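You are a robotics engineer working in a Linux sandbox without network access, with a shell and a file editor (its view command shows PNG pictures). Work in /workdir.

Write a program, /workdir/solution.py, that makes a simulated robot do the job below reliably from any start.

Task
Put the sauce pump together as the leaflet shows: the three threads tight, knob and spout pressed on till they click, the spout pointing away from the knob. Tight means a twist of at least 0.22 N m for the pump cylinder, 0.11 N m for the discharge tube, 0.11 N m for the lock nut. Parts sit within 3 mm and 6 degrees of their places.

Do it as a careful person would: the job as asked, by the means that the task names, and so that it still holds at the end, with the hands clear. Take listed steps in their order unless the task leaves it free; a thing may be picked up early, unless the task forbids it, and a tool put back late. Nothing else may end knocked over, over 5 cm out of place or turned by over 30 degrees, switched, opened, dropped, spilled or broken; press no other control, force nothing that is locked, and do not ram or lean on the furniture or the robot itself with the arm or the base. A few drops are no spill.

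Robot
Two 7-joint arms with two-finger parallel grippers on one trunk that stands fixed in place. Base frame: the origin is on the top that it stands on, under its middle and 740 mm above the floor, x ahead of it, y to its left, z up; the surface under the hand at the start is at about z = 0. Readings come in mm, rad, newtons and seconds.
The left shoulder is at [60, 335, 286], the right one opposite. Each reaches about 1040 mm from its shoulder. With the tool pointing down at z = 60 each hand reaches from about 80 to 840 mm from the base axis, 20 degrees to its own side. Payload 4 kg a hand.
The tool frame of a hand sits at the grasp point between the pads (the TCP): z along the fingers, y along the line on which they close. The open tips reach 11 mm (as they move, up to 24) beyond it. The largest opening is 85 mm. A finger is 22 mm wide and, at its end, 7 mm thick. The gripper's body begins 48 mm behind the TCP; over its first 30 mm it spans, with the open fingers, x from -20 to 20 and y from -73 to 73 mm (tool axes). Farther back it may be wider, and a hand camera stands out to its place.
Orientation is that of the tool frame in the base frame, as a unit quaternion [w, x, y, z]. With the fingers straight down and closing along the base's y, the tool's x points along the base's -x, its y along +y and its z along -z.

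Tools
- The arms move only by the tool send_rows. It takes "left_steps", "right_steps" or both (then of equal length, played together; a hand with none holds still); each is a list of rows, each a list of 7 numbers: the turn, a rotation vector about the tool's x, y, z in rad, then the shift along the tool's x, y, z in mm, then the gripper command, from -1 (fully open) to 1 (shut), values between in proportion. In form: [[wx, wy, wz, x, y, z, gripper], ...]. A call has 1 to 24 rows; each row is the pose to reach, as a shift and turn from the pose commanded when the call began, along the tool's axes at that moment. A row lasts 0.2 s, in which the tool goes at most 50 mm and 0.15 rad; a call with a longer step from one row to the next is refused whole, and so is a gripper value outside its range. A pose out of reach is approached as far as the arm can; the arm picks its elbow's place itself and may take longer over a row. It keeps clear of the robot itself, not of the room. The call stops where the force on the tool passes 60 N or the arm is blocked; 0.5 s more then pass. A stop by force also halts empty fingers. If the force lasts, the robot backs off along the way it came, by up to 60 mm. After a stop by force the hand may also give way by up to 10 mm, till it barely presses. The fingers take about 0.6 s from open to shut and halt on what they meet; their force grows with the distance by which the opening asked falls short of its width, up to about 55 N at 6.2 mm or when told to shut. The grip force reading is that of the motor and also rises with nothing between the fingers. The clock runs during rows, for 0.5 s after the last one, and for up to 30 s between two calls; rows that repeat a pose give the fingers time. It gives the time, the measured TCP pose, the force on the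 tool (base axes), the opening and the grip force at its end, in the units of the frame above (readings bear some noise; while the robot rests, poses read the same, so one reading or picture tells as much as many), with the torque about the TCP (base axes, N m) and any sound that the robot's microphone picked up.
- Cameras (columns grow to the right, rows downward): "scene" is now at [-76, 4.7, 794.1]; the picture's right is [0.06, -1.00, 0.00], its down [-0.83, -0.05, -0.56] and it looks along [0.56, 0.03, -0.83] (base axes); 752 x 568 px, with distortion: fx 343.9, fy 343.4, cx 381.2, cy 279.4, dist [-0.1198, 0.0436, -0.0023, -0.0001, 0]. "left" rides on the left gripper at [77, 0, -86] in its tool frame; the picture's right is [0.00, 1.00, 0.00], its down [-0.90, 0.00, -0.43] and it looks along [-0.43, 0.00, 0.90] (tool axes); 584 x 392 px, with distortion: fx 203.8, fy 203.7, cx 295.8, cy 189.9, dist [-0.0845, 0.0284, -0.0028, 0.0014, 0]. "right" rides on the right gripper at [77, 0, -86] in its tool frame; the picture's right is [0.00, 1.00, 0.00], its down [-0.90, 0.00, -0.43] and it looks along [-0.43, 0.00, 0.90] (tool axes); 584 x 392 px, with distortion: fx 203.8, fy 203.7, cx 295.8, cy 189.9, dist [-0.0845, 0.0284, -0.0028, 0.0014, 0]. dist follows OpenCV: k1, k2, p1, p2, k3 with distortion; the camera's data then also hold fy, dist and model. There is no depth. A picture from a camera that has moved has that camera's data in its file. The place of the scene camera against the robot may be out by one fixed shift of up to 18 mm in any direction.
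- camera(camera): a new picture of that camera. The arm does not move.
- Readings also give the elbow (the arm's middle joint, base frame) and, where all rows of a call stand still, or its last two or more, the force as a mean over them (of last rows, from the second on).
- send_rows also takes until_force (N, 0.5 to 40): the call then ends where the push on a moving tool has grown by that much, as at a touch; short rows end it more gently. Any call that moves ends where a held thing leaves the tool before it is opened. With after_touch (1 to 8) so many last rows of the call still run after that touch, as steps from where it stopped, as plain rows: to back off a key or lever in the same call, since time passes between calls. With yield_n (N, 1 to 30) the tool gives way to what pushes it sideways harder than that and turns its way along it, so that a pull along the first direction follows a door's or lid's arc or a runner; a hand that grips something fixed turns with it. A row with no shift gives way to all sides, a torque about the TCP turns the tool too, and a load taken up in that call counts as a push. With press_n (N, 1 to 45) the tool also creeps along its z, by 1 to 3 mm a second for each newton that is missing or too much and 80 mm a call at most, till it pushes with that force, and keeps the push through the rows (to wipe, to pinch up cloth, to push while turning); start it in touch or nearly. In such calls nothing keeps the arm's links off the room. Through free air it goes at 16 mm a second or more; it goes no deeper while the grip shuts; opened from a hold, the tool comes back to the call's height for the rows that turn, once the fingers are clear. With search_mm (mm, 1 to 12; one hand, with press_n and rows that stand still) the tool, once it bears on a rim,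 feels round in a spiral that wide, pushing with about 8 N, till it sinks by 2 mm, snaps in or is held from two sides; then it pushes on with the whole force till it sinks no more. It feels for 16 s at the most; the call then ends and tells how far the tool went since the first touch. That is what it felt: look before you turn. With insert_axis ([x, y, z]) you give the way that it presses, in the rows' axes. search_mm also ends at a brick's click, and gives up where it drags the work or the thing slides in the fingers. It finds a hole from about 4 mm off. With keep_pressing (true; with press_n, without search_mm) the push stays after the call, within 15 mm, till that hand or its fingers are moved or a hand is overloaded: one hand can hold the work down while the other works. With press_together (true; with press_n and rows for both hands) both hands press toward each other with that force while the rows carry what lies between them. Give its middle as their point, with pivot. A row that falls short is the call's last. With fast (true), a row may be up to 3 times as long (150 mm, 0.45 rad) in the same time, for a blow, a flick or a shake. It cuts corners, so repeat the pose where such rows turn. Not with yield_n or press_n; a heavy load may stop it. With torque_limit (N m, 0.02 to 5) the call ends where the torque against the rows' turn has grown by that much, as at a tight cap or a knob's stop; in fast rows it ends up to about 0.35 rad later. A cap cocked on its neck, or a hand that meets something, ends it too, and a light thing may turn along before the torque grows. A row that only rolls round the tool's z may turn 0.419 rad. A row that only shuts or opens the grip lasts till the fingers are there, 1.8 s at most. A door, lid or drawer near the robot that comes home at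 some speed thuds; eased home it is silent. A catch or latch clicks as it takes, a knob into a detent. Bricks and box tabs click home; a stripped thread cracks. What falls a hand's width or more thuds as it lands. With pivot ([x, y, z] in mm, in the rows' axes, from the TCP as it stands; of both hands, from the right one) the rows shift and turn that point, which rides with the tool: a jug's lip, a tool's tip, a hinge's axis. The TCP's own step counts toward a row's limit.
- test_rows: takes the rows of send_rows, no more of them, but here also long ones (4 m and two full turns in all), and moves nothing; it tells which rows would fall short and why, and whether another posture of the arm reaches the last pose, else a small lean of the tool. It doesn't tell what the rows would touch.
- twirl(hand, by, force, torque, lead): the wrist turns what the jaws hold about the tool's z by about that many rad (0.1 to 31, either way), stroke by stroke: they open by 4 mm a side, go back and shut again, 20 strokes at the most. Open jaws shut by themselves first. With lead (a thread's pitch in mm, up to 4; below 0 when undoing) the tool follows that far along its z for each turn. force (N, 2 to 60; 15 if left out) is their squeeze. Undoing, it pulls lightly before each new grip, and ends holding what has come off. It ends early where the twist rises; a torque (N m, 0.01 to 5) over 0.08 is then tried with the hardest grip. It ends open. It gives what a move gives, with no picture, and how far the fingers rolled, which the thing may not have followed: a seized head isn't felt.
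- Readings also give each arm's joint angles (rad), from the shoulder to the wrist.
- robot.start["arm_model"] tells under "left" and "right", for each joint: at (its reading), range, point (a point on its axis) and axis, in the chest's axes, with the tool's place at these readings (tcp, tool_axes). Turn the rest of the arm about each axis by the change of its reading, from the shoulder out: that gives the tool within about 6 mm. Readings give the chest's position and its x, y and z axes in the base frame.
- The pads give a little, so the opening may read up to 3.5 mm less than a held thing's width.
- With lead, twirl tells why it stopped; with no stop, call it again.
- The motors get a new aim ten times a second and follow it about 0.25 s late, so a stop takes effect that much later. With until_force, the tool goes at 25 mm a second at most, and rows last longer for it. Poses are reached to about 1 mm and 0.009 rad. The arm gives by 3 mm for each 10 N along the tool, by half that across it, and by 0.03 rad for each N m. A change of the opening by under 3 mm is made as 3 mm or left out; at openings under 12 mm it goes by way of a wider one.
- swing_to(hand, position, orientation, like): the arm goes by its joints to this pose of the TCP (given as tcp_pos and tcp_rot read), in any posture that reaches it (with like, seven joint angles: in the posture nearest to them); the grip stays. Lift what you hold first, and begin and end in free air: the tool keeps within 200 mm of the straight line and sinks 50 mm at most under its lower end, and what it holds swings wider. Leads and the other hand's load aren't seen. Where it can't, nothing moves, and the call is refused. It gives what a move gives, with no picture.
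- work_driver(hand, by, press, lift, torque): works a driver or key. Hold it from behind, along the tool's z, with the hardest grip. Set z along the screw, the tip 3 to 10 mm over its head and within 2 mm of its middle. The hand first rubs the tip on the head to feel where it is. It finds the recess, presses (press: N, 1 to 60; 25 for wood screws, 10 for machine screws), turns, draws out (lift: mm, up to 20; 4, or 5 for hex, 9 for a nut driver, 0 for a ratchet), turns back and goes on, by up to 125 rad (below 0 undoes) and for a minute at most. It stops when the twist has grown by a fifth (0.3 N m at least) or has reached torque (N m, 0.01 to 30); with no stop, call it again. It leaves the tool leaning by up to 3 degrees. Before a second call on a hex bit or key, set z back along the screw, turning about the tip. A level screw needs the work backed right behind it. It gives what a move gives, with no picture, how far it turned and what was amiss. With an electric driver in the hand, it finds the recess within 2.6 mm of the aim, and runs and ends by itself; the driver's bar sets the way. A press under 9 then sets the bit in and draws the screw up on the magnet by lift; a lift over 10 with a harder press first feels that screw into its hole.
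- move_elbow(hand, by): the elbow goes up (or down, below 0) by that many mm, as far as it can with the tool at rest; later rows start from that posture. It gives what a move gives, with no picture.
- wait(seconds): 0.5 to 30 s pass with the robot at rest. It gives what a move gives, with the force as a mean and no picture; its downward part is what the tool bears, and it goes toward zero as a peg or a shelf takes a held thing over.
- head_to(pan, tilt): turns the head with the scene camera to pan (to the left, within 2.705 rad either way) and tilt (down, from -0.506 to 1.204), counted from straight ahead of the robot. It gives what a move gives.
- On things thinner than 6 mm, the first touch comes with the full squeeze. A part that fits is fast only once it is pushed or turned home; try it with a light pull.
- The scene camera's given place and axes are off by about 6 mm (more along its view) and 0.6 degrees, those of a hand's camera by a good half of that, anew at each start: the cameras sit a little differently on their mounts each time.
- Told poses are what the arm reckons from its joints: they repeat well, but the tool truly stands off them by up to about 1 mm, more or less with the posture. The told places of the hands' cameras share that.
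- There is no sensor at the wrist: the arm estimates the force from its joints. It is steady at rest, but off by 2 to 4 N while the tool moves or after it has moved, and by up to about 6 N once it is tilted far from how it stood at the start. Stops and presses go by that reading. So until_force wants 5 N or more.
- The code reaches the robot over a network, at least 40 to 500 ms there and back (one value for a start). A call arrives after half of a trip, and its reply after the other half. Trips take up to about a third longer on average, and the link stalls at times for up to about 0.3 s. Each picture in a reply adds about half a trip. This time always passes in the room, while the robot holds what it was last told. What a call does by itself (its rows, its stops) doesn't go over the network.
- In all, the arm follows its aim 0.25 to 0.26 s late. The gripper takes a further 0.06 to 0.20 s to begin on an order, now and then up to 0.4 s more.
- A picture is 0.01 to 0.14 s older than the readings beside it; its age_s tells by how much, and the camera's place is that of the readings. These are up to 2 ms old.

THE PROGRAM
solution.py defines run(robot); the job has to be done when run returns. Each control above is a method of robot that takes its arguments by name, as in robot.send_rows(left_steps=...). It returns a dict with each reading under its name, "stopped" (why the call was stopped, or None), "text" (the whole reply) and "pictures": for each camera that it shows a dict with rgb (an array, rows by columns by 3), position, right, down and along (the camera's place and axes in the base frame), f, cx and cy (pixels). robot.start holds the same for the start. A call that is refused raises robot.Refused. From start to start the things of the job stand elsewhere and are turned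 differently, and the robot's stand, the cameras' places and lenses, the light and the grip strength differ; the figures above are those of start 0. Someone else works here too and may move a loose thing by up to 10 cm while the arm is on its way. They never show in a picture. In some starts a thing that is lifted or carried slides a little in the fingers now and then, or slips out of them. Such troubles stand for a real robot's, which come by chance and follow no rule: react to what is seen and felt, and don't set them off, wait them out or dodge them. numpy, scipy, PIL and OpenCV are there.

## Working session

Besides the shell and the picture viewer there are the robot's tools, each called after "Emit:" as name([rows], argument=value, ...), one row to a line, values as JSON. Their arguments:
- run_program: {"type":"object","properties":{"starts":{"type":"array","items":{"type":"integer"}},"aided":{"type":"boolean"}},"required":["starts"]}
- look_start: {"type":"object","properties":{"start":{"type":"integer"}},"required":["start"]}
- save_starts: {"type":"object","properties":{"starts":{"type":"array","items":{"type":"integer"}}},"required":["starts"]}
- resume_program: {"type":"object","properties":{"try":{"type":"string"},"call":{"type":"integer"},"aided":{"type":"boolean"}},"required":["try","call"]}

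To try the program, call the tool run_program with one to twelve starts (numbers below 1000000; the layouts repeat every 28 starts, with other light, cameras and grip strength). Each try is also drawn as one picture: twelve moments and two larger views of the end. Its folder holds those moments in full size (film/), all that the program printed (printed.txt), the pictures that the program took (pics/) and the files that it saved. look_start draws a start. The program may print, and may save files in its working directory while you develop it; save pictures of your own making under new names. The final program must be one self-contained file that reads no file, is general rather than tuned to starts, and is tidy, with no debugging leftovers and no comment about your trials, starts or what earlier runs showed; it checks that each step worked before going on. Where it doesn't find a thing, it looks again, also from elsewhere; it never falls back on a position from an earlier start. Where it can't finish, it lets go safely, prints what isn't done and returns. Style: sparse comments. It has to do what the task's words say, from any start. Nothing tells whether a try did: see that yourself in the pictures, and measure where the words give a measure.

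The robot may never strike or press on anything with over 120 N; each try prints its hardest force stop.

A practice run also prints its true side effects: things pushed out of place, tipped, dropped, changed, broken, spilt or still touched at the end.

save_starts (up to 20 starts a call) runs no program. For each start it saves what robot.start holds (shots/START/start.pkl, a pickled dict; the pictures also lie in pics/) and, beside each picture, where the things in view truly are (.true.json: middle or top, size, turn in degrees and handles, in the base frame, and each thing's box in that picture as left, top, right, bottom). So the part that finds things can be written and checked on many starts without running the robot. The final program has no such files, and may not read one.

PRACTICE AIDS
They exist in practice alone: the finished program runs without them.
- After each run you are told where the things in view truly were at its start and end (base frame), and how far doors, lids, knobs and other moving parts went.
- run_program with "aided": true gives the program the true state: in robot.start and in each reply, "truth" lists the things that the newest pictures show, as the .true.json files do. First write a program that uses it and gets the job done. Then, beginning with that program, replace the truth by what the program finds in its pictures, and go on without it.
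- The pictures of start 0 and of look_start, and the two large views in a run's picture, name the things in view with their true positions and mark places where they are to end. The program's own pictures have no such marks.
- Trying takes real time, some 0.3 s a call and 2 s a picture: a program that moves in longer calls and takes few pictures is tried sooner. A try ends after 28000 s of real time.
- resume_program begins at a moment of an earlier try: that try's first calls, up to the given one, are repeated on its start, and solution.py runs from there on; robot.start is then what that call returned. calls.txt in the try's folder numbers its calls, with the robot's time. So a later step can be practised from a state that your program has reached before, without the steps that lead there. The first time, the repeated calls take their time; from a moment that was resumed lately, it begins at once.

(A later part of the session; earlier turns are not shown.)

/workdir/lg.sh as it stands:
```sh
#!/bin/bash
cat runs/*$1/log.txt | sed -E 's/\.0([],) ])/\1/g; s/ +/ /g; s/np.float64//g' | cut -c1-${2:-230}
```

```bash
cd /workdir && ./lg.sh 024_start8 | cut -d' ' -f3- | grep -v wait
```

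```text
plan seal 0.7s right final w 45 pitch 0 tool tilt 1 -> 0 from [-130. -105.2 22.6] t 0.8
examine seal 0.2s True [-129.8 -104.3 22.3] t 0.9 like 1.13 th [0, 1]
> send_rows {} stopped in row 2 (right hand): the held thing left the tool; the commanded pose is now the measured one
0 43.3 lost ([0.4, -0.5, 14.3], 0, 30, 44.8, 5.3) ([-0.3, 0.7, 24.5], 0, 30, 43.1, 0.1) ([-0.2, 0.7, 24.3], 0, 30, 43.1, 0)
> send_rows {} stopped in row 2 (right hand): the held thing left the tool; the commanded pose is now the measured one
0 42.9 lost ([0, -0.2, 15.1], 1, 0, 44.8, 15.9) ([0.9, 0.1, 24.9], 0, 1, 42.3, 0.6) ([1, 0.2, 25], 0, 1, 42, 0.1)
> send_rows {} stopped in row 2 (right hand): the held thing left the tool; the commanded pose is now the measured one
0 42.5 lost ([-0.1, 0.3, 14.3], 1, 30, 44.8, 8.7) ([0.1, 0.1, 24], 0, 30, 42, 0) ([0.1, 0.1, 24], 0, 30, 42, 0.1)
> send_rows {} stopped in row 2 (right hand): the held thing left the tool; the commanded pose is now the measured one
0 42.1 lost ([0.1, 0.2, 15.1], 1, 30, 44.8, 9.4) ([0.2, 0.5, 24.6], 0, 29, 42, 0.1) ([0.1, 0.4, 24.5], 0, 29, 42, 0.2)
0 41.7 lost ([0.7, 0.2, 14.9], 2, 1, 44.8, 12.5) ([-0.2, 0.3, 24.2], 0, 29, 41.2, 0.1) ([-0.3, 0.5, 24.3], 0, 29, 41.2, 0)
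15 43.3 OK ([0.8, 0.5, 14.4], 1, 15, 43.1, 0.4) ([1.2, 0.3, 14.6], 1, 15, 43.1, 0.5) ([1.3, 0.1, 14.3], 1, 15, 43.1, 0.7)
15 42.9 OK ([0.6, -0.1, 14.9], 0, 15, 43.1, 0.8) ([0.8, -0.2, 14.9], 0, 15, 43.1, 0.2) ([0.8, -0.2, 15.7], 0, 15, 43.1, 0.2)
15 42.5 lost ([0.3, 0.2, 14.8], 0, 15, 43.7, 3.6) ([0.2, 0.1, 18.8], 0, 15, 42.8, 1.3) ([0.4, 0.1, 24.6], 0, 15, 42.3, 0)
15 42.1 lost ([-0.5, -0.1, 14.9], 1, 15, 43.1, 4) ([0.2, -0.2, 25.4], 0, 15, 42.3, 1.2) ([0.4, -0.3, 24.7], 0, 15, 42, 0)
> send_rows {} stopped in row 2 (right hand): the held thing left the tool; the commanded pose is now the measured one
15 41.7 lost ([-0, -0.3, 14.3], 1, 14, 43.7, 8.5) ([-0.2, -0.2, 24.4], 0, 14, 41.7, 2.2) ([-0.1, -0.1, 24.4], 0, 14, 40.9, 0)
7 43.3 lost ([0.4, 0.3, 14.6], 1, 8, 44.5, 4.9) ([-0.1, -0.3, 24.5], 0, 8, 42.8, 0) ([-0, -0.4, 24.3], 0, 8, 42.8, 0.1)
> send_rows {} stopped in row 2 (right hand): the held thing left the tool; the commanded pose is now the measured one
7 42.9 lost ([-0.6, -0.5, 15.2], 1, 7, 44.5, 5.2) ([-0.7, 0.9, 24.8], 0, 7, 42.8, 0.1) ([-0.7, 0.9, 24.7], 0, 7, 42.8, 0)
> send_rows {} stopped in row 2 (right hand): the held thing left the tool; the commanded pose is now the measured one
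7 42.5 lost ([-0.7, -0.2, 14.8], 1, 7, 44.5, 8.5) ([0.8, 0.1, 24.6], 0, 7, 42, 0.2) ([1, -0.1, 24.6], 0, 7, 41.7, 0)
7 42.1 lost ([0, 0.7, 14.8], 1, 7, 44.5, 8.6) ([-0.2, 0.3, 24.7], 0, 8, 42, 0.1) ([0, 0.4, 24.6], 0, 8, 41.7, 0.2)
> send_rows {} stopped in row 2 (right hand): the held thing left the tool; the commanded pose is now the measured one
7 41.7 lost ([0.8, 0.2, 14.8], 1, 7, 44.5, 11.8) ([0.7, -0, 24.9], 0, 7, 40.9, 0) ([0.8, 0, 24.7], 0, 7, 40.9, 0)
22 43.3 lost ([0.6, -0.2, 14.7], 1, 21, 44.5, 4.3) ([0.5, -0.1, 24.8], 0, 21, 42.8, 0) ([0.8, -0.2, 24.6], 0, 21, 42.8, 0.1)
> send_rows {} stopped in row 2 (right hand): the held thing left the tool; the commanded pose is now the measured one
22 42.9 lost ([0.6, 0, 14.6], 1, 22, 44.5, 5.1) ([0.4, 0.2, 24.7], 0, 22, 43.1, 0.2) ([0.4, 0.2, 24.6], 0, 22, 42.8, 0.1)
> send_rows {} stopped in row 2 (right hand): the held thing left the tool; the commanded pose is now the measured one
22 42.5 lost ([1.2, -0.3, 13.7], 1, 22, 44.5, 15.7) ([1.6, -0.4, 23.8], 0, 21, 42.8, 0) ([1.7, -0.5, 23.7], 0, 21, 42.8, 0)
22 42.1 lost ([2.2, -0.5, 13.8], 0, 22, 44.5, 8.4) ([2, -0.6, 23.9], 0, 22, 42, 1.1) ([2, -0.5, 24.2], 0, 22, 41.7, 0.1)
22 41.7 lost ([1.1, -0.6, 14.4], 1, 22, 44.5, 7.9) ([1.1, -0.4, 23.4], 2, 22, 42, 0.9) ([1.3, -0.5, 24.4], 0, 22, 41.7, 0)
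```

```bash
cd /workdir && wc -l src/*.py exp/*.py && cat src/a_base.py src/b_kin.py
```

```text
    76 src/a_base.py
    76 src/b_kin.py
   111 src/c_collide.py
   216 src/d_arm.py
   107 src/e_shapes.py
   236 src/f_vision.py
   160 src/g_parts.py
   170 src/h_search.py
   197 src/i_bench.py
   202 src/j_handling.py
    45 src/k_steps.py
   101 exp/dev.py
    17 exp/e1.py
    50 exp/e2.py
    28 exp/e3.py
    67 exp/e4.py
    36 exp/explore_lib.py
    63 exp/x1.py
    21 exp/x2.py
  1979 total
"""Assembles the sauce pump in the order of its leaflet. Units: mm, rad, N."""
import copy
import re
from functools import cached_property

import cv2
import numpy as np
from scipy.spatial.transform import Rotation

HANDS = ("left", "right")
UP = np.array([0.0, 0.0, 1.0])
EX = np.array([1.0, 0.0, 0.0])
EY = np.array([0.0, 1.0, 0.0])


def unit(v):
    v = np.asarray(v, float)
    return v / np.maximum(np.linalg.norm(v, axis=-1, keepdims=True), 1e-12)


def norm(v):
    return float(np.linalg.norm(v))


def rot(vector):
    return Rotation.from_rotvec(vector).as_matrix()


def rotvec(matrix):
    return Rotation.from_matrix(matrix).as_rotvec()


def heading(angle):
    return np.array([np.cos(angle), np.sin(angle), 0.0])


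def angle_between(a, b):
    return float(np.arccos(np.clip(unit(a) @ unit(b), -1, 1)))


def pose(position=(0, 0, 0), axes=None):
    T = np.eye(4)
    T[:3, 3] = position
    if axes is not None:
        T[:3, :3] = axes
    return T


def inverse(T):
    return pose(-T[:3, :3].T @ T[:3, 3], T[:3, :3].T)


def apply(T, points):
    return np.asarray(points, float) @ T[:3, :3].T + T[:3, 3]


def shifted(T, by):
    return pose(T[:3, 3] + by, T[:3, :3])


def axes_from(z, x=EX):
    """Right-handed axes with the given z, and x as near the given one as can be."""
    z = unit(z)
    if abs(z @ unit(x)) > 0.999:
        x = np.roll(x, 1)
    y = unit(np.cross(z, x))
    return np.column_stack([np.cross(y, z), y, z])


def blend(A, B, share):
    turn = rotvec(A[:3, :3].T @ B[:3, :3])
    return pose(A[:3, 3] + share * (B[:3, 3] - A[:3, 3]), A[:3, :3] @ rot(share * turn))


def gap(A, B):
    return norm(A[:3, 3] - B[:3, 3]), norm(rotvec(A[:3, :3].T @ B[:3, :3]))
class Kinematics:
    """Forward and inverse kinematics of one arm, for many poses at once."""

    def __init__(self, model, chest):
        self.at = np.array(model["at"])
        self.low, self.high = np.array(model["range"]).T
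        self.points = apply(chest, model["point"])
        self.axes = unit(np.array(model["axis"]) @ chest[:3, :3].T)
        tool = np.array(model["tool_axes"]).T
        self.tool = chest @ pose(model["tcp"], axes_from(tool[:, 2], tool[:, 0]))
        self.skew = np.array([np.cross(np.eye(3), a) for a in self.axes])

    def forward(self, q):
        """Tool poses, joint points and joint axes."""
        n = len(q)
        R, t = np.tile(np.eye(3), (n, 1, 1)), np.zeros((n, 3))
        points, axes = np.empty((n, 7, 3)), np.empty((n, 7, 3))
        for j in range(7):
            points[:, j], axes[:, j] = R @ self.points[j] + t, R @ self.axes[j]
            a, K = (q[:, j] - self.at[j])[:, None, None], self.skew[j]
            R = R @ (np.eye(3) + np.sin(a) * K + (1 - np.cos(a)) * (K @ K))
            t = points[:, j] - R @ self.points[j]
        T = np.tile(np.eye(4), (n, 1, 1))
        T[:, :3, :3], T[:, :3, 3] = R @ self.tool[:3, :3], R @ self.tool[:3, 3] + t
        return T, points, axes

    def margin(self, q):
        return np.minimum(q - self.low, self.high - q).min(axis=-1)

    def solve(self, goals, seeds, rounds=25, settle=0.0):
        """Joint angles near the seeds; with settle the elbow also drifts up and joints off their ends."""
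        q = np.array(np.broadcast_to(seeds, (len(goals), 7)))
        for k in range(rounds + 1):
            T, points, axes = self.forward(q)
            miss = np.hstack([(goals[:, :3, 3] - T[:, :3, 3]) / 300,
                              rotvec(goals[:, :3, :3] @ T[:, :3, :3].transpose(0, 2, 1))])
            if k == rounds:
                break
            J = np.concatenate([np.cross(axes, T[:, None, :3, 3] - points) / 300, axes], 2).transpose(0, 2, 1)
            pinv = J.transpose(0, 2, 1) @ np.linalg.inv(J @ J.transpose(0, 2, 1) + 1e-3 * np.eye(6))
            step = (pinv @ miss[..., None])[..., 0]
            if settle and k < rounds - 4:
                wish = np.clip(self.low + 0.6 - q, 0, 1) - np.clip(q - self.high + 0.6, 0, 1)
                wish[:, :3] += np.cross(axes[:, :3], points[:, None, 3] - points[:, :3])[..., 2] / 600
                wish[:, 2] -= 0.1 * q[:, 2]
                step += settle * (wish - (pinv @ (J @ wish[..., None]))[..., 0])
            step /= np.maximum(1, np.abs(step).max(axis=1, keepdims=True) / 0.5)
            q = np.clip(q + step, self.low, self.high)
        return q, np.linalg.norm(miss, axis=1) < 0.005

    def seeds(self, goals, flip=False):
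        """Elbow-up postures with the wrist turned for each goal."""
        wrist = goals[:, :3, 3] - goals[:, :3, 2] * norm(self.tool[:3, 3] - self.points[5])
        upper, fore = norm(self.points[3] - self.points[1]), norm(self.points[5] - self.points[3])
        way = wrist - self.points[1]
        far = np.clip(np.linalg.norm(way, axis=1), 200, upper + fore - 3)
        q = np.zeros((len(goals), 7))
        q[:, 0] = np.arctan2(way[:, 1], way[:, 0]) * np.sign(self.axes[0, 2])
        q[:, 1] = np.arccos(np.clip(unit(way)[:, 2], -1, 1)) - np.arccos((upper**2 + far**2 - fore**2) / (2 * upper * far))
        q[:, 3] = np.pi - np.arccos((upper**2 + fore**2 - far**2) / (2 * upper * fore))
        z = goals[:, :3, 2]

        def turn(a, b, about):
            return np.arctan2((np.cross(a, b) * about).sum(1), (a * b).sum(1))

        T, _, axes = self.forward(q)
        q[:, 4] = turn(axes[:, 5], unit(np.cross(T[:, :3, 2], z)) * (-1 if flip else 1), axes[:, 4])
        T, _, axes = self.forward(q)
        q[:, 5] = turn(T[:, :3, 2], z, axes[:, 5])
        T, _, axes = self.forward(q)
        q[:, 6] = turn(T[:, :3, 0], goals[:, :3, 0], axes[:, 6])
        return np.clip(q, self.low, self.high)

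    def postures(self, goals):
        """For each of the two wrist branches: joint angles, and whether they reach the goals."""
        return [self.solve(goals, self.seeds(goals, flip), 22, 0.5) for flip in (False, True)]
```

```bash
cd /workdir && cat src/c_collide.py src/d_arm.py
```

```text
PALM = -48.0
CAMERA_AT = np.array([77.0, 0.0, -86.0])
CAMERA_AXES = axes_from([-0.4314, 0, 0.9022], EY)


def finger_reach(opening):
    """How far the finger tips stand beyond the TCP."""
    return 24.3 - 0.92 * (57.15 - np.sqrt(57.15**2 - (opening / 2 - 4.9) ** 2))


def lattice(xs, ys, zs, radius):
    return np.array([(x, y, z, radius) for x in xs for y in ys for z in zs], float)


def chain(a, b, radius, spacing=0.8):
    count = int(np.ceil(norm(np.subtract(b, a)) / (spacing * radius))) + 1
    return np.column_stack([np.linspace(a, b, count), np.full(count, radius)])


HAND_BODY = np.vstack([
    lattice((-10, 0, 10), (-24, -12, 0, 12, 24), (-58, -72, -88), 11),
    chain((0, 0, -120), (0, 0, -250), 41, 0.5), lattice((0,), (0,), (-275, -310), 56),
    lattice((-46,), (-9, 9), (-92, -110), 14), lattice((-28, 28), (-14, 14), (-108,), 13),
    lattice((78, 86), (-5, 5), (-97,), 17), chain((45, 0, -116), (68, 0, -104), 14),
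    lattice((45, 68), (-34, -12, 12, 34), (-154,), 17)])


def hand_spheres(opening):
    """The hand as spheres (x, y, z, radius) in the tool frame."""
    tip, y = finger_reach(opening), opening / 2
    knuckle = (62 + 0.04 * opening, -70 - 0.15 * opening)
    finger = np.vstack([
        lattice((-11, 0, 11), (y, y + 7), (tip,), 0),
        lattice((-7.5, 0, 7.5), (y + 3.5,), tip - np.arange(3.5, 36, 6), 3.5),
        lattice((-7, 0, 7), (y + 8,), tip - np.arange(13, 36, 7), 4),
        *[chain((x, y + 8, tip - 44), (x, 13, -78), 8, 1.2) for x in (-12, 0, 12)],
        *[chain((x, y + 21, tip - 43), (x, knuckle[0] - 6, knuckle[1]), 9, 1.2) for x in (-8, 8)],
        *[chain((x, knuckle[0] - 6, knuckle[1]), (x, 34, -88), 9, 1.2) for x in (-6, 6)]])
    return np.vstack([finger, finger * (1, -1, 1, 1), HAND_BODY])


def carried(spheres, poses):
    """Spheres of a rigid body at each of the poses: (poses, spheres, 4)."""
    centres = spheres[:, :3] @ poses[:, :3, :3].transpose(0, 2, 1) + poses[:, None, :3, 3]
    return np.concatenate([centres, np.broadcast_to(spheres[:, 3:], centres.shape[:2] + (1,))], 2)


class Solid:
    """A box (three half sizes) or an upright cylinder (radius and half height) round the origin of T."""

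    def __init__(self, T, half, margin=0.0):
        self.T, self.half, self.margin = T, np.array(half, float), margin

    def distance(self, points):
        p = np.abs((points - self.T[:3, 3]) @ self.T[:3, :3])
        if len(self.half) == 2:
            p = np.stack([np.hypot(p[..., 0], p[..., 1]), p[..., 2]], -1)
        p = p - self.half
        return np.linalg.norm(np.maximum(p, 0), axis=-1) + np.minimum(p.max(axis=-1), 0) - self.margin

    def moved(self, T, margin=0.0):
        return Solid(T @ self.T, self.half, self.margin + margin)

    def hides(self, points, eye, grow):
        """Which of the points it hides from the eye."""
        p, e = (points - self.T[:3, 3]) @ self.T[:3, :3], (eye - self.T[:3, 3]) @ self.T[:3, :3]
        d, half = e - p + 1e-9, self.half + grow
        flat = slice(0, 3) if len(half) == 3 else slice(2, 3)
        h = half if len(half) == 3 else half[1:]
        a, b = (-h - p[:, flat]) / d[:, flat], (h - p[:, flat]) / d[:, flat]
        enter, leave = np.minimum(a, b).max(axis=1), np.maximum(a, b).min(axis=1)
        if len(half) == 2:
            dd = (d[:, :2] ** 2).sum(1)
            nearest = -(p[:, :2] * d[:, :2]).sum(1) / dd
            inside = nearest**2 - ((p[:, :2] ** 2).sum(1) - half[0] ** 2) / dd
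            span = np.where(inside > 0, np.sqrt(np.abs(inside)), -1.0)
            enter, leave = np.maximum(enter, nearest - span), np.minimum(leave, nearest + span)
        return (leave > np.maximum(enter, 0)) & (enter < 1)


def bar(a, b, half_x, half_y):
    a, b = np.array(a, float), np.array(b, float)
    return Solid(pose((a + b) / 2, axes_from(b - a)), (half_x, half_y, norm(b - a) / 2))


def hand_solids(opening):
    """The parts of the hand that stand in a camera's way, in the tool frame."""
    tip, y = finger_reach(opening), opening / 2
    solids = [bar((0, 0, PALM), (0, 0, -100), 15, 38), Solid(pose((0, 0, -200)), (39, 100))]
    for s in (-1, 1):
        solids += [bar((0, s * (y + 3.5), tip), (0, s * (y + 3.5), tip - 38), 11, 3.5),
                   bar((0, s * (y + 9), tip - 9), (0, s * (y + 9), tip - 45), 9, 4),
                   bar((0, s * (y + 9), tip - 38), (0, s * 13, -84), 20, 8),
                   bar((0, s * (y + 4), tip - 43), (0, s * (y + 32), tip - 48), 15, 8),
                   bar((0, s * (y + 23), tip - 43), (0, s * (56 + 0.08 * opening), -85), 15, 10)]
    return solids


def clearance(spheres, solids, enough=40.0):
    """Least distance of each set of spheres from the solids, told up to `enough`."""
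    least = np.full(len(spheres), enough)
    low = (spheres[..., :3] - spheres[..., 3:]).min(axis=1)
    high = (spheres[..., :3] + spheres[..., 3:]).max(axis=1)
    for solid in solids:
        extent = np.abs(solid.T[:3, :3]) @ solid.half[[0, -2, -1]] + solid.margin + enough
        a, b = solid.T[:3, 3] - extent, solid.T[:3, 3] + extent
        near = np.flatnonzero((low < b).all(axis=1) & (high > a).all(axis=1) & (least > -5))
        if len(near):
            s = spheres[near]
            least[near] = np.minimum(least[near], (solid.distance(s[..., :3]) - s[..., 3]).min(axis=1))
    return least
FULLY_OPEN = 85.0


class Trouble(Exception):
    """A step did not go as planned."""


def steps_along(path, shift=45.0, turn=0.14):
    """Poses along a path, as few as the limits of a row allow."""
    cost = [0.0]
    for a, b in zip(path, path[1:]):
        far, turned = gap(a, b)
        cost.append(cost[-1] + max(far / shift, turned / turn, 1e-6))
    marks = np.linspace(0, cost[-1], int(np.ceil(cost[-1])) + 1)[1:]
    at = np.interp(marks, cost, np.arange(len(path)))
    index = np.minimum(at.astype(int), len(path) - 2)
    return [blend(path[i], path[i + 1], a - i) for i, a in zip(index, at)]


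class Arm:
    def __init__(self, rig, name):
        start = rig.robot.start
        self.rig, self.robot, self.name = rig, rig.robot, name
        self.kin = Kinematics(start["arm_model"][name], pose(start["chest position"], np.array(start["chest axes"]).T))
        self.aim = self.T
        self.opening = FULLY_OPEN
        self.part, self.held, self.trail = None, None, []
        self.mount = inverse(self.T) @ told_place(start["pictures"][name])
        self.correction = np.eye(4)

    def reading(self, key):
        return np.array(self.rig.state[f"{self.name}_{key}"], float)

    @property
    def T(self):
        return pose(self.reading("tcp_pos"), Rotation.from_quat(np.roll(self.reading("tcp_rot"), -1)).as_matrix())

    @property
    def q(self):
        return self.reading("joint angles")

    @property
    def width(self):
        return float(self.reading("grip_width"))

    @property
    def force(self):
        return self.reading("wrist_force")

    def command(self, tool, **arguments):
        reply = self.rig.state = getattr(self.robot, tool)(**arguments)
        self.rig.heard += sounds(reply)
        return reply

    def send(self, goals, **options):
        """Plays the goals as rows; tells why it stopped, if it did."""
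        grip = float(np.clip(1 - self.opening / 42.6, -1, 1))
        for first in range(0, len(goals), 24):
            steps = inverse(self.aim) @ np.array(goals[first:first + 24])
            rows = [[*map(float, rotvec(s[:3, :3])), *map(float, s[:3, 3]), grip] for s in steps]
            stopped = self.command("send_rows", **{f"{self.name}_steps": rows}, **options)["stopped"]
            last = self.aim @ steps[-1]
            self.aim = self.T if stopped or "press_n" in options else pose(last[:3, 3], axes_from(last[:3, 2], last[:3, 0]))
            if stopped:
                return stopped
        return None

    def move(self, *goals, shift=45.0, turn=0.14, **options):
        return self.send(steps_along([self.aim, *goals], shift, turn), **options)

    def grip(self, opening, rows=1):
        self.opening = opening
        return self.send([self.aim] * rows)

    def aimed_at(self, goal):
        """The pose to command so that the tool, lagging as it does now, comes to the goal."""
        return goal @ inverse(self.T) @ self.aim

    def settle(self, goal, within=0.35, tries=3):
        for _ in range(tries):
            far, turned = gap(self.T, goal)
            if far < within and turned < 0.006:
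                break
            self.move(self.aimed_at(blend(self.T, goal, 0.85)))

    def links(self, q):
        _, points, _ = self.kin.forward(q)
        shares = np.linspace(0, 1, 6)[:, None]
        centres = np.concatenate([points[:, None, a] + shares * (points[:, None, b] - points[:, None, a])
                                  for a, b in ((2, 3), (3, 5))], 1)
        return np.concatenate([centres, np.full(centres.shape[:2] + (1,), 60.0)], 2)

    def body(self):
        """The hand and what it holds, as spheres."""
        load = apply(self.held, self.part.skin) if self.part else np.zeros((0, 3))
        return np.vstack([hand_spheres(max(self.opening, self.width)), np.pad(load, ((0, 0), (0, 1)))])

    def effort(self, goals, solids):
        """How awkward each goal is for the arm; infinite where it is out of reach."""
        costs = np.full(len(goals), np.inf)
        for flipped, (q, reached) in enumerate(self.kin.postures(goals) if len(goals) else ()):
            margin = np.maximum(self.kin.margin(q), 0.01)
            fine = reached & (margin > 0.1) & (clearance(self.links(q), solids) > 12)
            cost = 2.0 * flipped + 0.12 * np.abs(q - self.q).max(axis=1) + 0.25 / margin
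            costs = np.minimum(costs, np.where(fine, cost, np.inf))
        return costs

    def follow(self, path, q):
        """The joint angles that the controller will take along the path, or None if it falls short."""
        taken = []
        for goal in path:
            q, reached = self.kin.solve(goal[None], q, 3)
            if self.kin.margin(q)[0] < 0.03 and (taken or not reached[0]):
                return None
            taken.append(q[0])
        return np.array(taken) if reached[0] else None

    def raised(self, T, height):
        """The pose lifted to a height, drawn in where the arm would be too short."""
        T = shifted(T, UP * max(0.0, height - T[2, 3]))
        way = apply(T, [0, 0, -310]) - self.kin.points[1]
        room = np.sqrt(max(715.0**2 - way[2] ** 2, 1.0))
        return shifted(T, -unit(way * (1, 1, 0)) * max(0.0, norm(way[:2]) - room))

    def routes(self, goal):
        start = self.T
        yield [start, goal]
        floor = max(start[2, 3], goal[2, 3])
        for height in [floor + 40] + [h for h in (190, 250, 320, 400) if h > floor + 60]:
            a, b = self.raised(start, height), self.raised(goal, height)
            yield [start, a, b, goal]
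            out, back = (T @ pose((0, 0, -70)) for T in (start, goal))
            yield [start, out, self.raised(out, height), self.raised(back, height), back, goal]
            here = self.kin.solve(a[None], self.q)[0][0]
            for there, reached in self.kin.postures(b[None]):
                if reached[0]:
                    yield [start, a, *self.kin.forward(np.linspace(here, there[0], 14)[1:-1])[0], b, goal]

    def route(self, goal, solids, onward, margin):
        body = self.body()
        ends = clearance(carried(body, np.array([self.T, goal])), solids)
        for way in self.routes(goal):
            path = np.array(steps_along(way, 12.0, 0.07))
            to_end = np.array([[gap(T, end)[0] for end in (self.T, goal)] for T in path])
            needed = np.minimum(margin, (ends - 1.5 + 0.1 * to_end).min(axis=1))
            if (clearance(carried(body, path), solids) < needed).any():
                continue
            q = self.follow(steps_along(way + list(onward), 30.0, 0.12), self.q)
            if q is not None and clearance(self.links(q), solids).min() > 5:
                return way
        return None

    def lift_elbow(self, tolerated):
        best, reached = self.kin.solve(self.T[None], self.q, 40, 0.5)
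        rise = self.kin.forward(best)[1][0, 3, 2] - self.reading("elbow")[2]
        if reached[0] and rise > tolerated:
            self.command("move_elbow", hand=self.name, by=float(rise))
            self.aim = self.T

    def swing(self, goal, solids):
        """Changes posture high above the work."""
        for height in (380, 450):
            a, b = self.raised(self.T, height), self.raised(goal, height)
            way = self.route(a, solids, (), 10.0)
            for there, reached in self.kin.postures(b[None]) if way else ():
                if reached[0]:
                    self.move(*way[1:])
                    turn = np.roll(Rotation.from_matrix(b[:3, :3]).as_quat(), 1)
                    try:
                        self.command("swing_to", hand=self.name, position=b[:3, 3].tolist(),
                                     orientation=turn.tolist(), like=there[0].tolist())
                    except self.robot.Refused:
                        way = [a, a]
                        continue
                    self.aim = self.T
                    return

    def back_out(self, solids):
        """Returns to a high pose that the arm has passed before."""
        for T in [T for T in reversed(self.trail) if T[2, 3] > self.T[2, 3] + 30][:6]:
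            way = self.route(T, solids, (), 6.0)
            if way:
                self.move(*way[1:])
                return

    def travel(self, goal, solids, onward=(), margin=14.0):
        """Goes to the goal clear of the solids, in a posture from which the onward poses can be reached too."""
        self.lift_elbow(45.0)
        for remedy in (lambda: self.lift_elbow(4.0), lambda: self.swing(goal, solids), lambda: self.back_out(solids),
                       lambda: self.swing(goal, solids), None):
            way = self.route(goal, solids, onward, margin)
            if way:
                self.aim, self.trail = self.T, (self.trail + way[:-1])[-30:]
                stopped = self.move(*way[1:])
                far, turned = gap(self.T, goal)
                if not stopped and far < 6 and turned < 0.05:
                    return
            if remedy:
                remedy()
        raise Trouble(f"the {self.name} arm found no way to {goal[:3, 3].round()}")

    def camera_pose(self, eye, towards, down):
        """The tool pose that puts the camera at `eye`, looking at a point."""
        along = unit(towards - eye)
        return pose(eye, axes_from(along, np.cross(down, along))) @ inverse(self.mount)

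    def picture(self):
        return View(self.robot.camera(camera=self.name)["pictures"][self.name], self)


def told_place(picture):
    return pose(picture["position"], axes_from(picture["along"], picture["right"]))


def sounds(reply):
    return [line for line in reply["text"].splitlines() if re.search(r"sound|heard|click|thud|crack", line)]
```

```bash
cd /workdir && cat src/e_shapes.py src/g_parts.py
```

```text
class Shape:
    """A rigid thing in its own frame.

    creases: point, tangent, the normals of the two faces, 1 if convex, weight.
    limbs: points on an axis (centre, axis, radius, slope) whose outline depends on the view.
    """

    def __init__(self, creases=(), limbs=(), solids=()):
        self.creases, self.limbs = np.reshape(creases, (-1, 14)), np.reshape(limbs, (-1, 8))
        self.solids = list(solids)

    def __add__(self, other):
        return Shape(np.vstack([self.creases, other.creases]), np.vstack([self.limbs, other.limbs]),
                     self.solids + other.solids)

    def moved(self, T):
        creases, limbs = self.creases.copy(), self.limbs.copy()
        creases[:, :3], limbs[:, :3] = apply(T, creases[:, :3]), apply(T, limbs[:, :3])
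        creases[:, 3:12] = (creases[:, 3:12].reshape(-1, 3) @ T[:3, :3].T).reshape(-1, 9)
        limbs[:, 3:6] = limbs[:, 3:6] @ T[:3, :3].T
        return Shape(creases, limbs, [s.moved(T) for s in self.solids])

    def edges(self, eye):
        """Points, tangents and weights of the edges seen from the eye."""
        c = self.creases
        sight = unit(eye - c[:, :3])
        facing = np.stack([(sight * c[:, 6:9]).sum(1), (sight * c[:, 9:12]).sum(1)])
        seen = np.where(c[:, 12] > 0, facing.max(0) > 0.12, facing.min(0) > 0.2)
        weight = c[:, 13] * np.where(facing.min(0) > 0.1, 0.5, 1.0)
        centre, axis, radius, slope = self.limbs[:, :3], self.limbs[:, 3:6], self.limbs[:, 6], self.limbs[:, 7]
        ahead = ((eye - centre) * axis).sum(1)
        across = eye - centre - ahead[:, None] * axis
        cosine = (radius + slope * ahead) / (np.linalg.norm(across, axis=1) + 1e-9)
        keep = np.abs(cosine) < 0.93
        points, tangents, weights = [c[seen, :3]], [c[seen, 3:6]], [weight[seen]]
        for side in (-1, 1):
            out = unit(across) * cosine[:, None] + side * np.cross(axis, unit(across)) * np.sqrt(
                np.clip(1 - cosine**2, 0, 1))[:, None]
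            points.append((centre + out * radius[:, None])[keep])
            tangents.append(unit(axis + out * slope[:, None])[keep])
            weights.append(np.linalg.norm(np.cross(unit(eye - centre), axis), axis=1)[keep])
        points, tangents, weights = np.vstack(points), np.vstack(tangents), np.concatenate(weights)
        free = np.ones(len(points), bool)
        for solid in self.solids:
            free &= ~solid.hides(points, eye, -0.5)
        return points[free], tangents[free], weights[free]


def lathe(*profile, spacing=2.5):
    """A turned part from its outline (radius, height): bottom bore, up the outside, top bore."""
    p = np.array(profile, float)
    ways = unit(np.diff(p, axis=0))
    creases, limbs, solids = [], [], []
    for k, (r, z) in enumerate(p):
        before, after = ways[max(k - 1, 0)], ways[min(k, len(ways) - 1)]
        plain = before @ after > 0.99
        convex = plain or before[0] * after[1] - before[1] * after[0] > 0
        for a in np.linspace(0, 2 * np.pi, max(16, int(2 * np.pi * r / spacing)), endpoint=False) if r else ():
            out = heading(a)
            creases.append([*(r * out + z * UP), *np.cross(UP, out), *(before[1] * out - before[0] * UP),
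                            *(after[1] * out - after[0] * UP), convex, 2.0 if plain else 1.0 if convex else 0.6])
    for (r0, z0), (r1, z1) in zip(p, p[1:]):
        if z1 > z0:
            count = int(np.hypot(z1 - z0, r1 - r0) / spacing)
            for s in (np.arange(count) + 0.5) / max(count, 1):
                limbs.append([0, 0, z0 + s * (z1 - z0), *UP, r0 + s * (r1 - r0), (r1 - r0) / (z1 - z0)])
            cuts = np.linspace((r0, z0), (r1, z1), 2 + int(abs(r1 - r0) / 3))
            solids += [Solid(pose((0, 0, (a[1] + b[1]) / 2)), (min(a[0], b[0]), (b[1] - a[1]) / 2))
                       for a, b in zip(cuts, cuts[1:])]
    return Shape(creases, limbs, solids)


def block(centre, half, spacing=4.0):
    """A box with its upper and upright edges."""
    half, basis, creases = np.array(half, float), np.eye(3), []
    for k in range(3):
        i, j = (k + 1) % 3, (k + 2) % 3
        for si, sj in ((1, 1), (1, -1), (-1, 1), (-1, -1)):
            n1, n2 = si * basis[i], sj * basis[j]
            count = int(2 * half[k] / spacing)
            for s in (np.arange(count) + 0.5) / max(count, 1) * 2 - 1:
                creases.append([*(centre + half * (n1 + n2 + s * basis[k])), *basis[k], *n1, *n2, 1,
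                                0.4 if min(n1[2], n2[2]) < 0 else 1.0])
    return Shape(creases, (), [Solid(pose(centre), half)])


def hole(centre, radius, facing=1):
    ring = lathe((radius + 1, 0), (radius, 0)) if facing > 0 else lathe((radius, 0), (radius + 1, 0))
    return Shape(ring.creases[np.abs(np.hypot(*ring.creases[:, :2].T) - radius) < 0.1]).moved(pose(centre))


def ball(radius):
    k = np.arange(18)
    z = (k + 0.5) / 18
    axes = np.column_stack([np.sqrt(1 - z**2) * np.cos(2.4 * k), np.sqrt(1 - z**2) * np.sin(2.4 * k), z])
    return Shape((), [[0, 0, radius, *a, radius, 0] for a in axes], [Solid(pose(UP * radius), (0.7 * radius,) * 2)])


def pipe(corners, radius, spacing=2.5):
    corners, limbs, solids = np.array(corners, float), [], []
    for a, b in zip(corners, corners[1:]):
        count = max(1, int(norm(b - a) / spacing))
        limbs += [[*(a + (b - a) * (k + 0.5) / count), *unit(b - a), radius, 0] for k in range(count)]
        solids.append(Solid(pose((a + b) / 2, axes_from(b - a)), (radius, norm(b - a) / 2)))
    end = hole((0, 0, 0), radius).moved(pose(corners[-1], axes_from(corners[-1] - corners[-2])))
    end.creases[:, 9:12], end.creases[:, 13] = unit(end.creases[:, :3] - corners[-1]), 1.0
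    return Shape((), limbs, solids) + end
BOARD_TOP, BODY_TOP = 12.0, 26.0
BOARD_MIDDLE, BOARD_HALF = np.array([0.0, -45.0]), np.array([290.0, 140.0])
BIG_PORT, SMALL_PORT = -24.0, 38.0
PEGS = [(250, -50, 3, 21), (125, -50, 5.2, 21), (210, 30, 5.2, 27), (150, 35, 9.2, 23), (-200, -120, 3, 21),
        (-195, -50, 4.6, 25), (0, -105, 6.5, 15), (-60, -105, 7.5, 15), (-240, 35, 20, 22), (-130, -105, 16, 25),
        (60, -105, 4, 25), (-258.3, -120, 4, 25), (-258.3, -55, 4, 25), (165, -135, 18, 20), (245, -135, 18, 20)]


def ring(bore, radius, height):
    return lathe((bore, 0), (radius, 0), (radius, height), (bore, height))


BOARD = block((*BOARD_MIDDLE, BOARD_TOP / 2), (*BOARD_HALF, BOARD_TOP / 2), 12)
BODY = (block((0, 0, 18.8), (56.1, 27.1, 6.8))
        + lathe((15.3, BODY_TOP), (15.3, 38), (9.5, 38)).moved(pose((BIG_PORT, 0, 0)))
        + lathe((10.3, BODY_TOP), (10.3, 36), (8, 36)).moved(pose((SMALL_PORT, 0, 0))))
LEAFLET = (block((0, 0, 148.5), (210, 1.5, 148.5), 15).moved(pose((0, -95, 1), rot(-0.47 * EX)))
           + block((0, 0, 1), (210, 96, 1), 15))


def grasp(centre, width, depth, pitch=0.0, side=1, azimuth=0.0):
    """The tool in a part's frame: leaning by pitch from the part's top, the tips `depth` past the centre."""
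    z = -np.cos(pitch) * UP - np.sin(pitch) * heading(azimuth)
    y = side * heading(azimuth + np.pi / 2)
    return pose(centre + z * (depth - finger_reach(width)), np.column_stack([np.cross(y, z), y, z]))


class Part:
    """A part of the pump. Its frame stands on the middle of its lower end, as it is mounted.

    grips: height, radius and tip depths of each place that the fingers can take; the first one serves to mount it.
    tilts: the angles of its axis at which it can rest. leans: those of the hand when it is mounted.
    usual: how well it matches a picture of itself. marked: which of its solids bear the colour.
    """

    def __init__(self, name, shape, colour, grips, tilts=(0,), leans=(0,), home=None, squeeze=7.0, layer="tones",
                 usual=0.6, marked=slice(None)):
        self.name, self.shape, self.colour, self.grips = name, shape, colour, grips
        self.tilts, self.leans, self.home = np.radians(tilts), np.radians(leans), home
        self.squeeze, self.layer, self.usual, self.marked = squeeze, layer, usual, marked
        self.round, self.T, self.seat = bool(grips), None, None
        self.skin = skin(shape.solids)
        self.middle = (self.skin.min(axis=0) + self.skin.max(axis=0)) / 2
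        self.size = np.linalg.norm(self.skin - self.middle, axis=1).max()
        self.height = self.skin[:, 2].max()

    @cached_property
    def core(self):
        """Points just under its coloured surface."""
        sizes = [(s.T, s.half + s.margin) for s in self.shape.solids[self.marked]]
        return thinned(skin([Solid(T, np.maximum(half - 3, 0.45 * half)) for T, half in sizes]), 24)

    @property
    def centre(self):
        return apply(self.T, self.middle)

    def solids(self, T=None):
        return [s.moved(self.T if T is None else T) for s in self.shape.solids]

    def grasps(self, mounting):
        """Each way to hold it: the tool's pose in its frame, the width held and a cost."""
        pitches = self.leans if mounting else np.radians(np.arange(0, 181, 15))
        return [(grasp(z * UP, 2 * radius, depth, pitch, side) @ pose(aside * EX), 2 * radius,
                 0.5 * k + 0.4 * j + 2.0 * pitch * mounting + 0.25 * abs(aside))
                for k, (z, radius, depths) in enumerate(self.grips[:1] if mounting else self.grips)
                for j, depth in enumerate(depths) for pitch in pitches for side in (1, -1)
                for aside in ((0, 6, -6) if self.size < 25 and not (mounting and len(self.tilts) > 1) else (0,))]

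    def rests(self):
        return [rot(EY * tilt) for tilt in self.tilts]


class Ball(Part):
    def __init__(self, name, radius, colour):
        super().__init__(name, ball(radius), colour, [(radius, radius, (4.0, 2.0))], leans=(0, 20, 40), squeeze=3.0)
        self.shape.solids = [Solid(pose(UP * radius), (0, 0), radius)]
        self.middle, self.size, self.height = UP * radius, radius, 2 * radius
        self.skin = self.middle + radius * np.vstack([np.eye(3), -np.eye(3)])


class Plate(Part):
    def __init__(self):
        shape = block((0, 0, 2.5), (60, 28, 2.5))
        for u, radius in ((BIG_PORT, 10.3), (SMALL_PORT, 7.1)):
            shape += hole((u, 0, 5), radius)
        super().__init__("bridge plate", shape, "black", [], home=(205, -135, 21))

    def grasps(self, mounting):
        return [(grasp(np.array([u, 0, 2.5]), 56, depth, pitch, side), 56.0, 0.1 * abs(u - 20) + 0.2 * (7 - depth) + 2 * abs(pitch))
                for u in (20, 30) for depth in (7, 1.5) for pitch in (0, 0.3, -0.3) for side in (1, -1)]


class Spout(Part):
    def __init__(self):
        shape = lathe((6.4, 0), (10.8, 0), (10.8, 15.3), (10.8, 20.2), (6.3, 24.3)) + pipe(
            [(0, 0, 24.3), (0, 0, 34.5), (2.3, 0, 39.8), (7.5, 0, 42), (45, 0, 42.6), (51.6, 0, 39.7), (62, 0, 24.8)], 5.9)
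        super().__init__("spout", shape, "red", [])

    def grasps(self, mounting):
        ways = [(grasp(z * UP, 21.6, depth, pitch, side, azimuth), 21.6, 1.5 * abs(pitch - 0.8) + 0.1 * (9 - depth))
                for z in (10,) for depth in (9, 6) for pitch in np.radians((30, 40, 50, 60, 70, 80, 90))
                for azimuth in (np.pi / 2, -np.pi / 2) for side in (1, -1)]
        if mounting:
            return ways
        along = pose((26, 0, 42.3), rot(EY * np.pi / 2))
        return ways + [(along @ grasp(np.zeros(3), 11.8, depth, pitch, side, azimuth), 11.8, 0.5)
                       for depth in (6, 3.5) for pitch in np.radians((45, 70, 90, 110, 135))
                       for azimuth in (np.pi / 2, -np.pi / 2) for side in (1, -1)]

    def rests(self):
        return [rot(EX * np.radians(tilt)) for tilt in (102, -102, 80, -80)]


def thinned(items, count):
    return items[np.random.default_rng(0).permutation(len(items))[:count]]


def skin(solids):
    """Points spread over the outside of the solids."""
    points = []
    for s in solids:
        spans = [np.linspace(-h, h, 2 + int(h / 6)) for h in s.half]
        if len(spans) == 2:
            angles = np.linspace(0, 2 * np.pi, 4 * (2 + int(s.half[0] / 10)), endpoint=False)
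            local = [s.half[0] * heading(a) + z * UP for a in angles for z in spans[1]]
        else:
            local = lattice(*spans, 0)[:, :3]
        points.append(apply(s.T, local))
    return np.vstack(points)


def kit():
    """The parts in the leaflet's order."""
    cylinder = lathe((16.5, 0), (19.6, 0), (19.6, 2.4), (20.7, 2.4), (20.7, 15.4), (20.3, 15.4), (20.3, 84.6), (16.5, 84.6))
    tube = lathe((11.3, 0), (14.6, 0), (14.6, 17.5), (7.5, 24), (7.5, 74.5), (11.7, 74.5), (11.7, 90.5), (5.7, 90.5),
                 (5.7, 135), (3.7, 135))
    plunger = lathe((0, 0), (16.1, 0), (16.1, 14.5), (3.9, 14.5), (3.9, 168.5), (0, 168.5))
    bush = lathe((4.2, 0), (9.2, 0), (9.2, 5.2), (14, 5.2), (14, 15), (4.2, 15))
    knob = lathe((4.5, 0), (10.5, 0), (10.5, 12), (18.8, 24.7), (13.2, 31.2), (0, 31.2))
    collars = [Part(f"{which} collar", ring(4.4, 11.3, 10), "blue", [(5, 11.3, (4, 2))], (0, 90), (0, 15, 30),
                    home=(-258.3, v, 17), squeeze=4.0) for which, v in (("first", -55), ("second", -120))]
    return [
        Part("body", BODY, "steel", [], usual=0.5, marked=slice(1)),
        Ball("white ball", 8.0, "white"),
        Ball("blue ball", 6.5, "blue"),
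        Part("seal", ring(16.8, 22.5, 5), "red", [(2.5, 22.5, (5.5,))], leans=(0, 15), home=(-130, -105, 20), squeeze=4.0),
        Part("cylinder", cylinder, "steel", [(68, 20.3, (10, 14)), (50, 20.3, (12, 8))], (0, 90, 180)),
        Part("discharge tube", tube, "steel", [(82.5, 11.7, (7.5, 5)), (60, 7.5, (8, 5)), (112, 5.7, (7, 4))], (0, 92.3, 84),
             usual=0.42),
        Part("plunger", plunger, "white", [(150, 3.9, (10,)), (60, 3.9, (7, 4)), (90, 3.9, (6, 3))], (0, 94.5),
             usual=0.4, marked=slice(1)),
        Plate(),
        Part("lock nut", ring(6.9, 13.6, 12), "brass", [(6, 13.6, (4.5, 2.5))], (0, 45, 90)),
        Part("guide bush", bush, "white", [(10.1, 14, (4, 2))], (0, 45, 90, 135, 180), (0, 15, 30), squeeze=4.0),
        *collars,
        Part("spring", ring(7, 9, 50), "wire", [(36, 9, (7, 4)), (25, 9, (7, 4)), (14, 9, (7, 4))], (0, 90), squeeze=3.0,
             layer="grain", usual=0.38),
        Part("washer", ring(4.6, 11.9, 5), "red", [(2.5, 11.9, (5,))], leans=(0, 15, 30), home=(60, -105, 21), squeeze=4.0),
        Part("knob", knob, "black", [(24.7, 18.8, (9, 5)), (6, 10.5, (4,))], (0, 70, 180)),
        Spout()]
```

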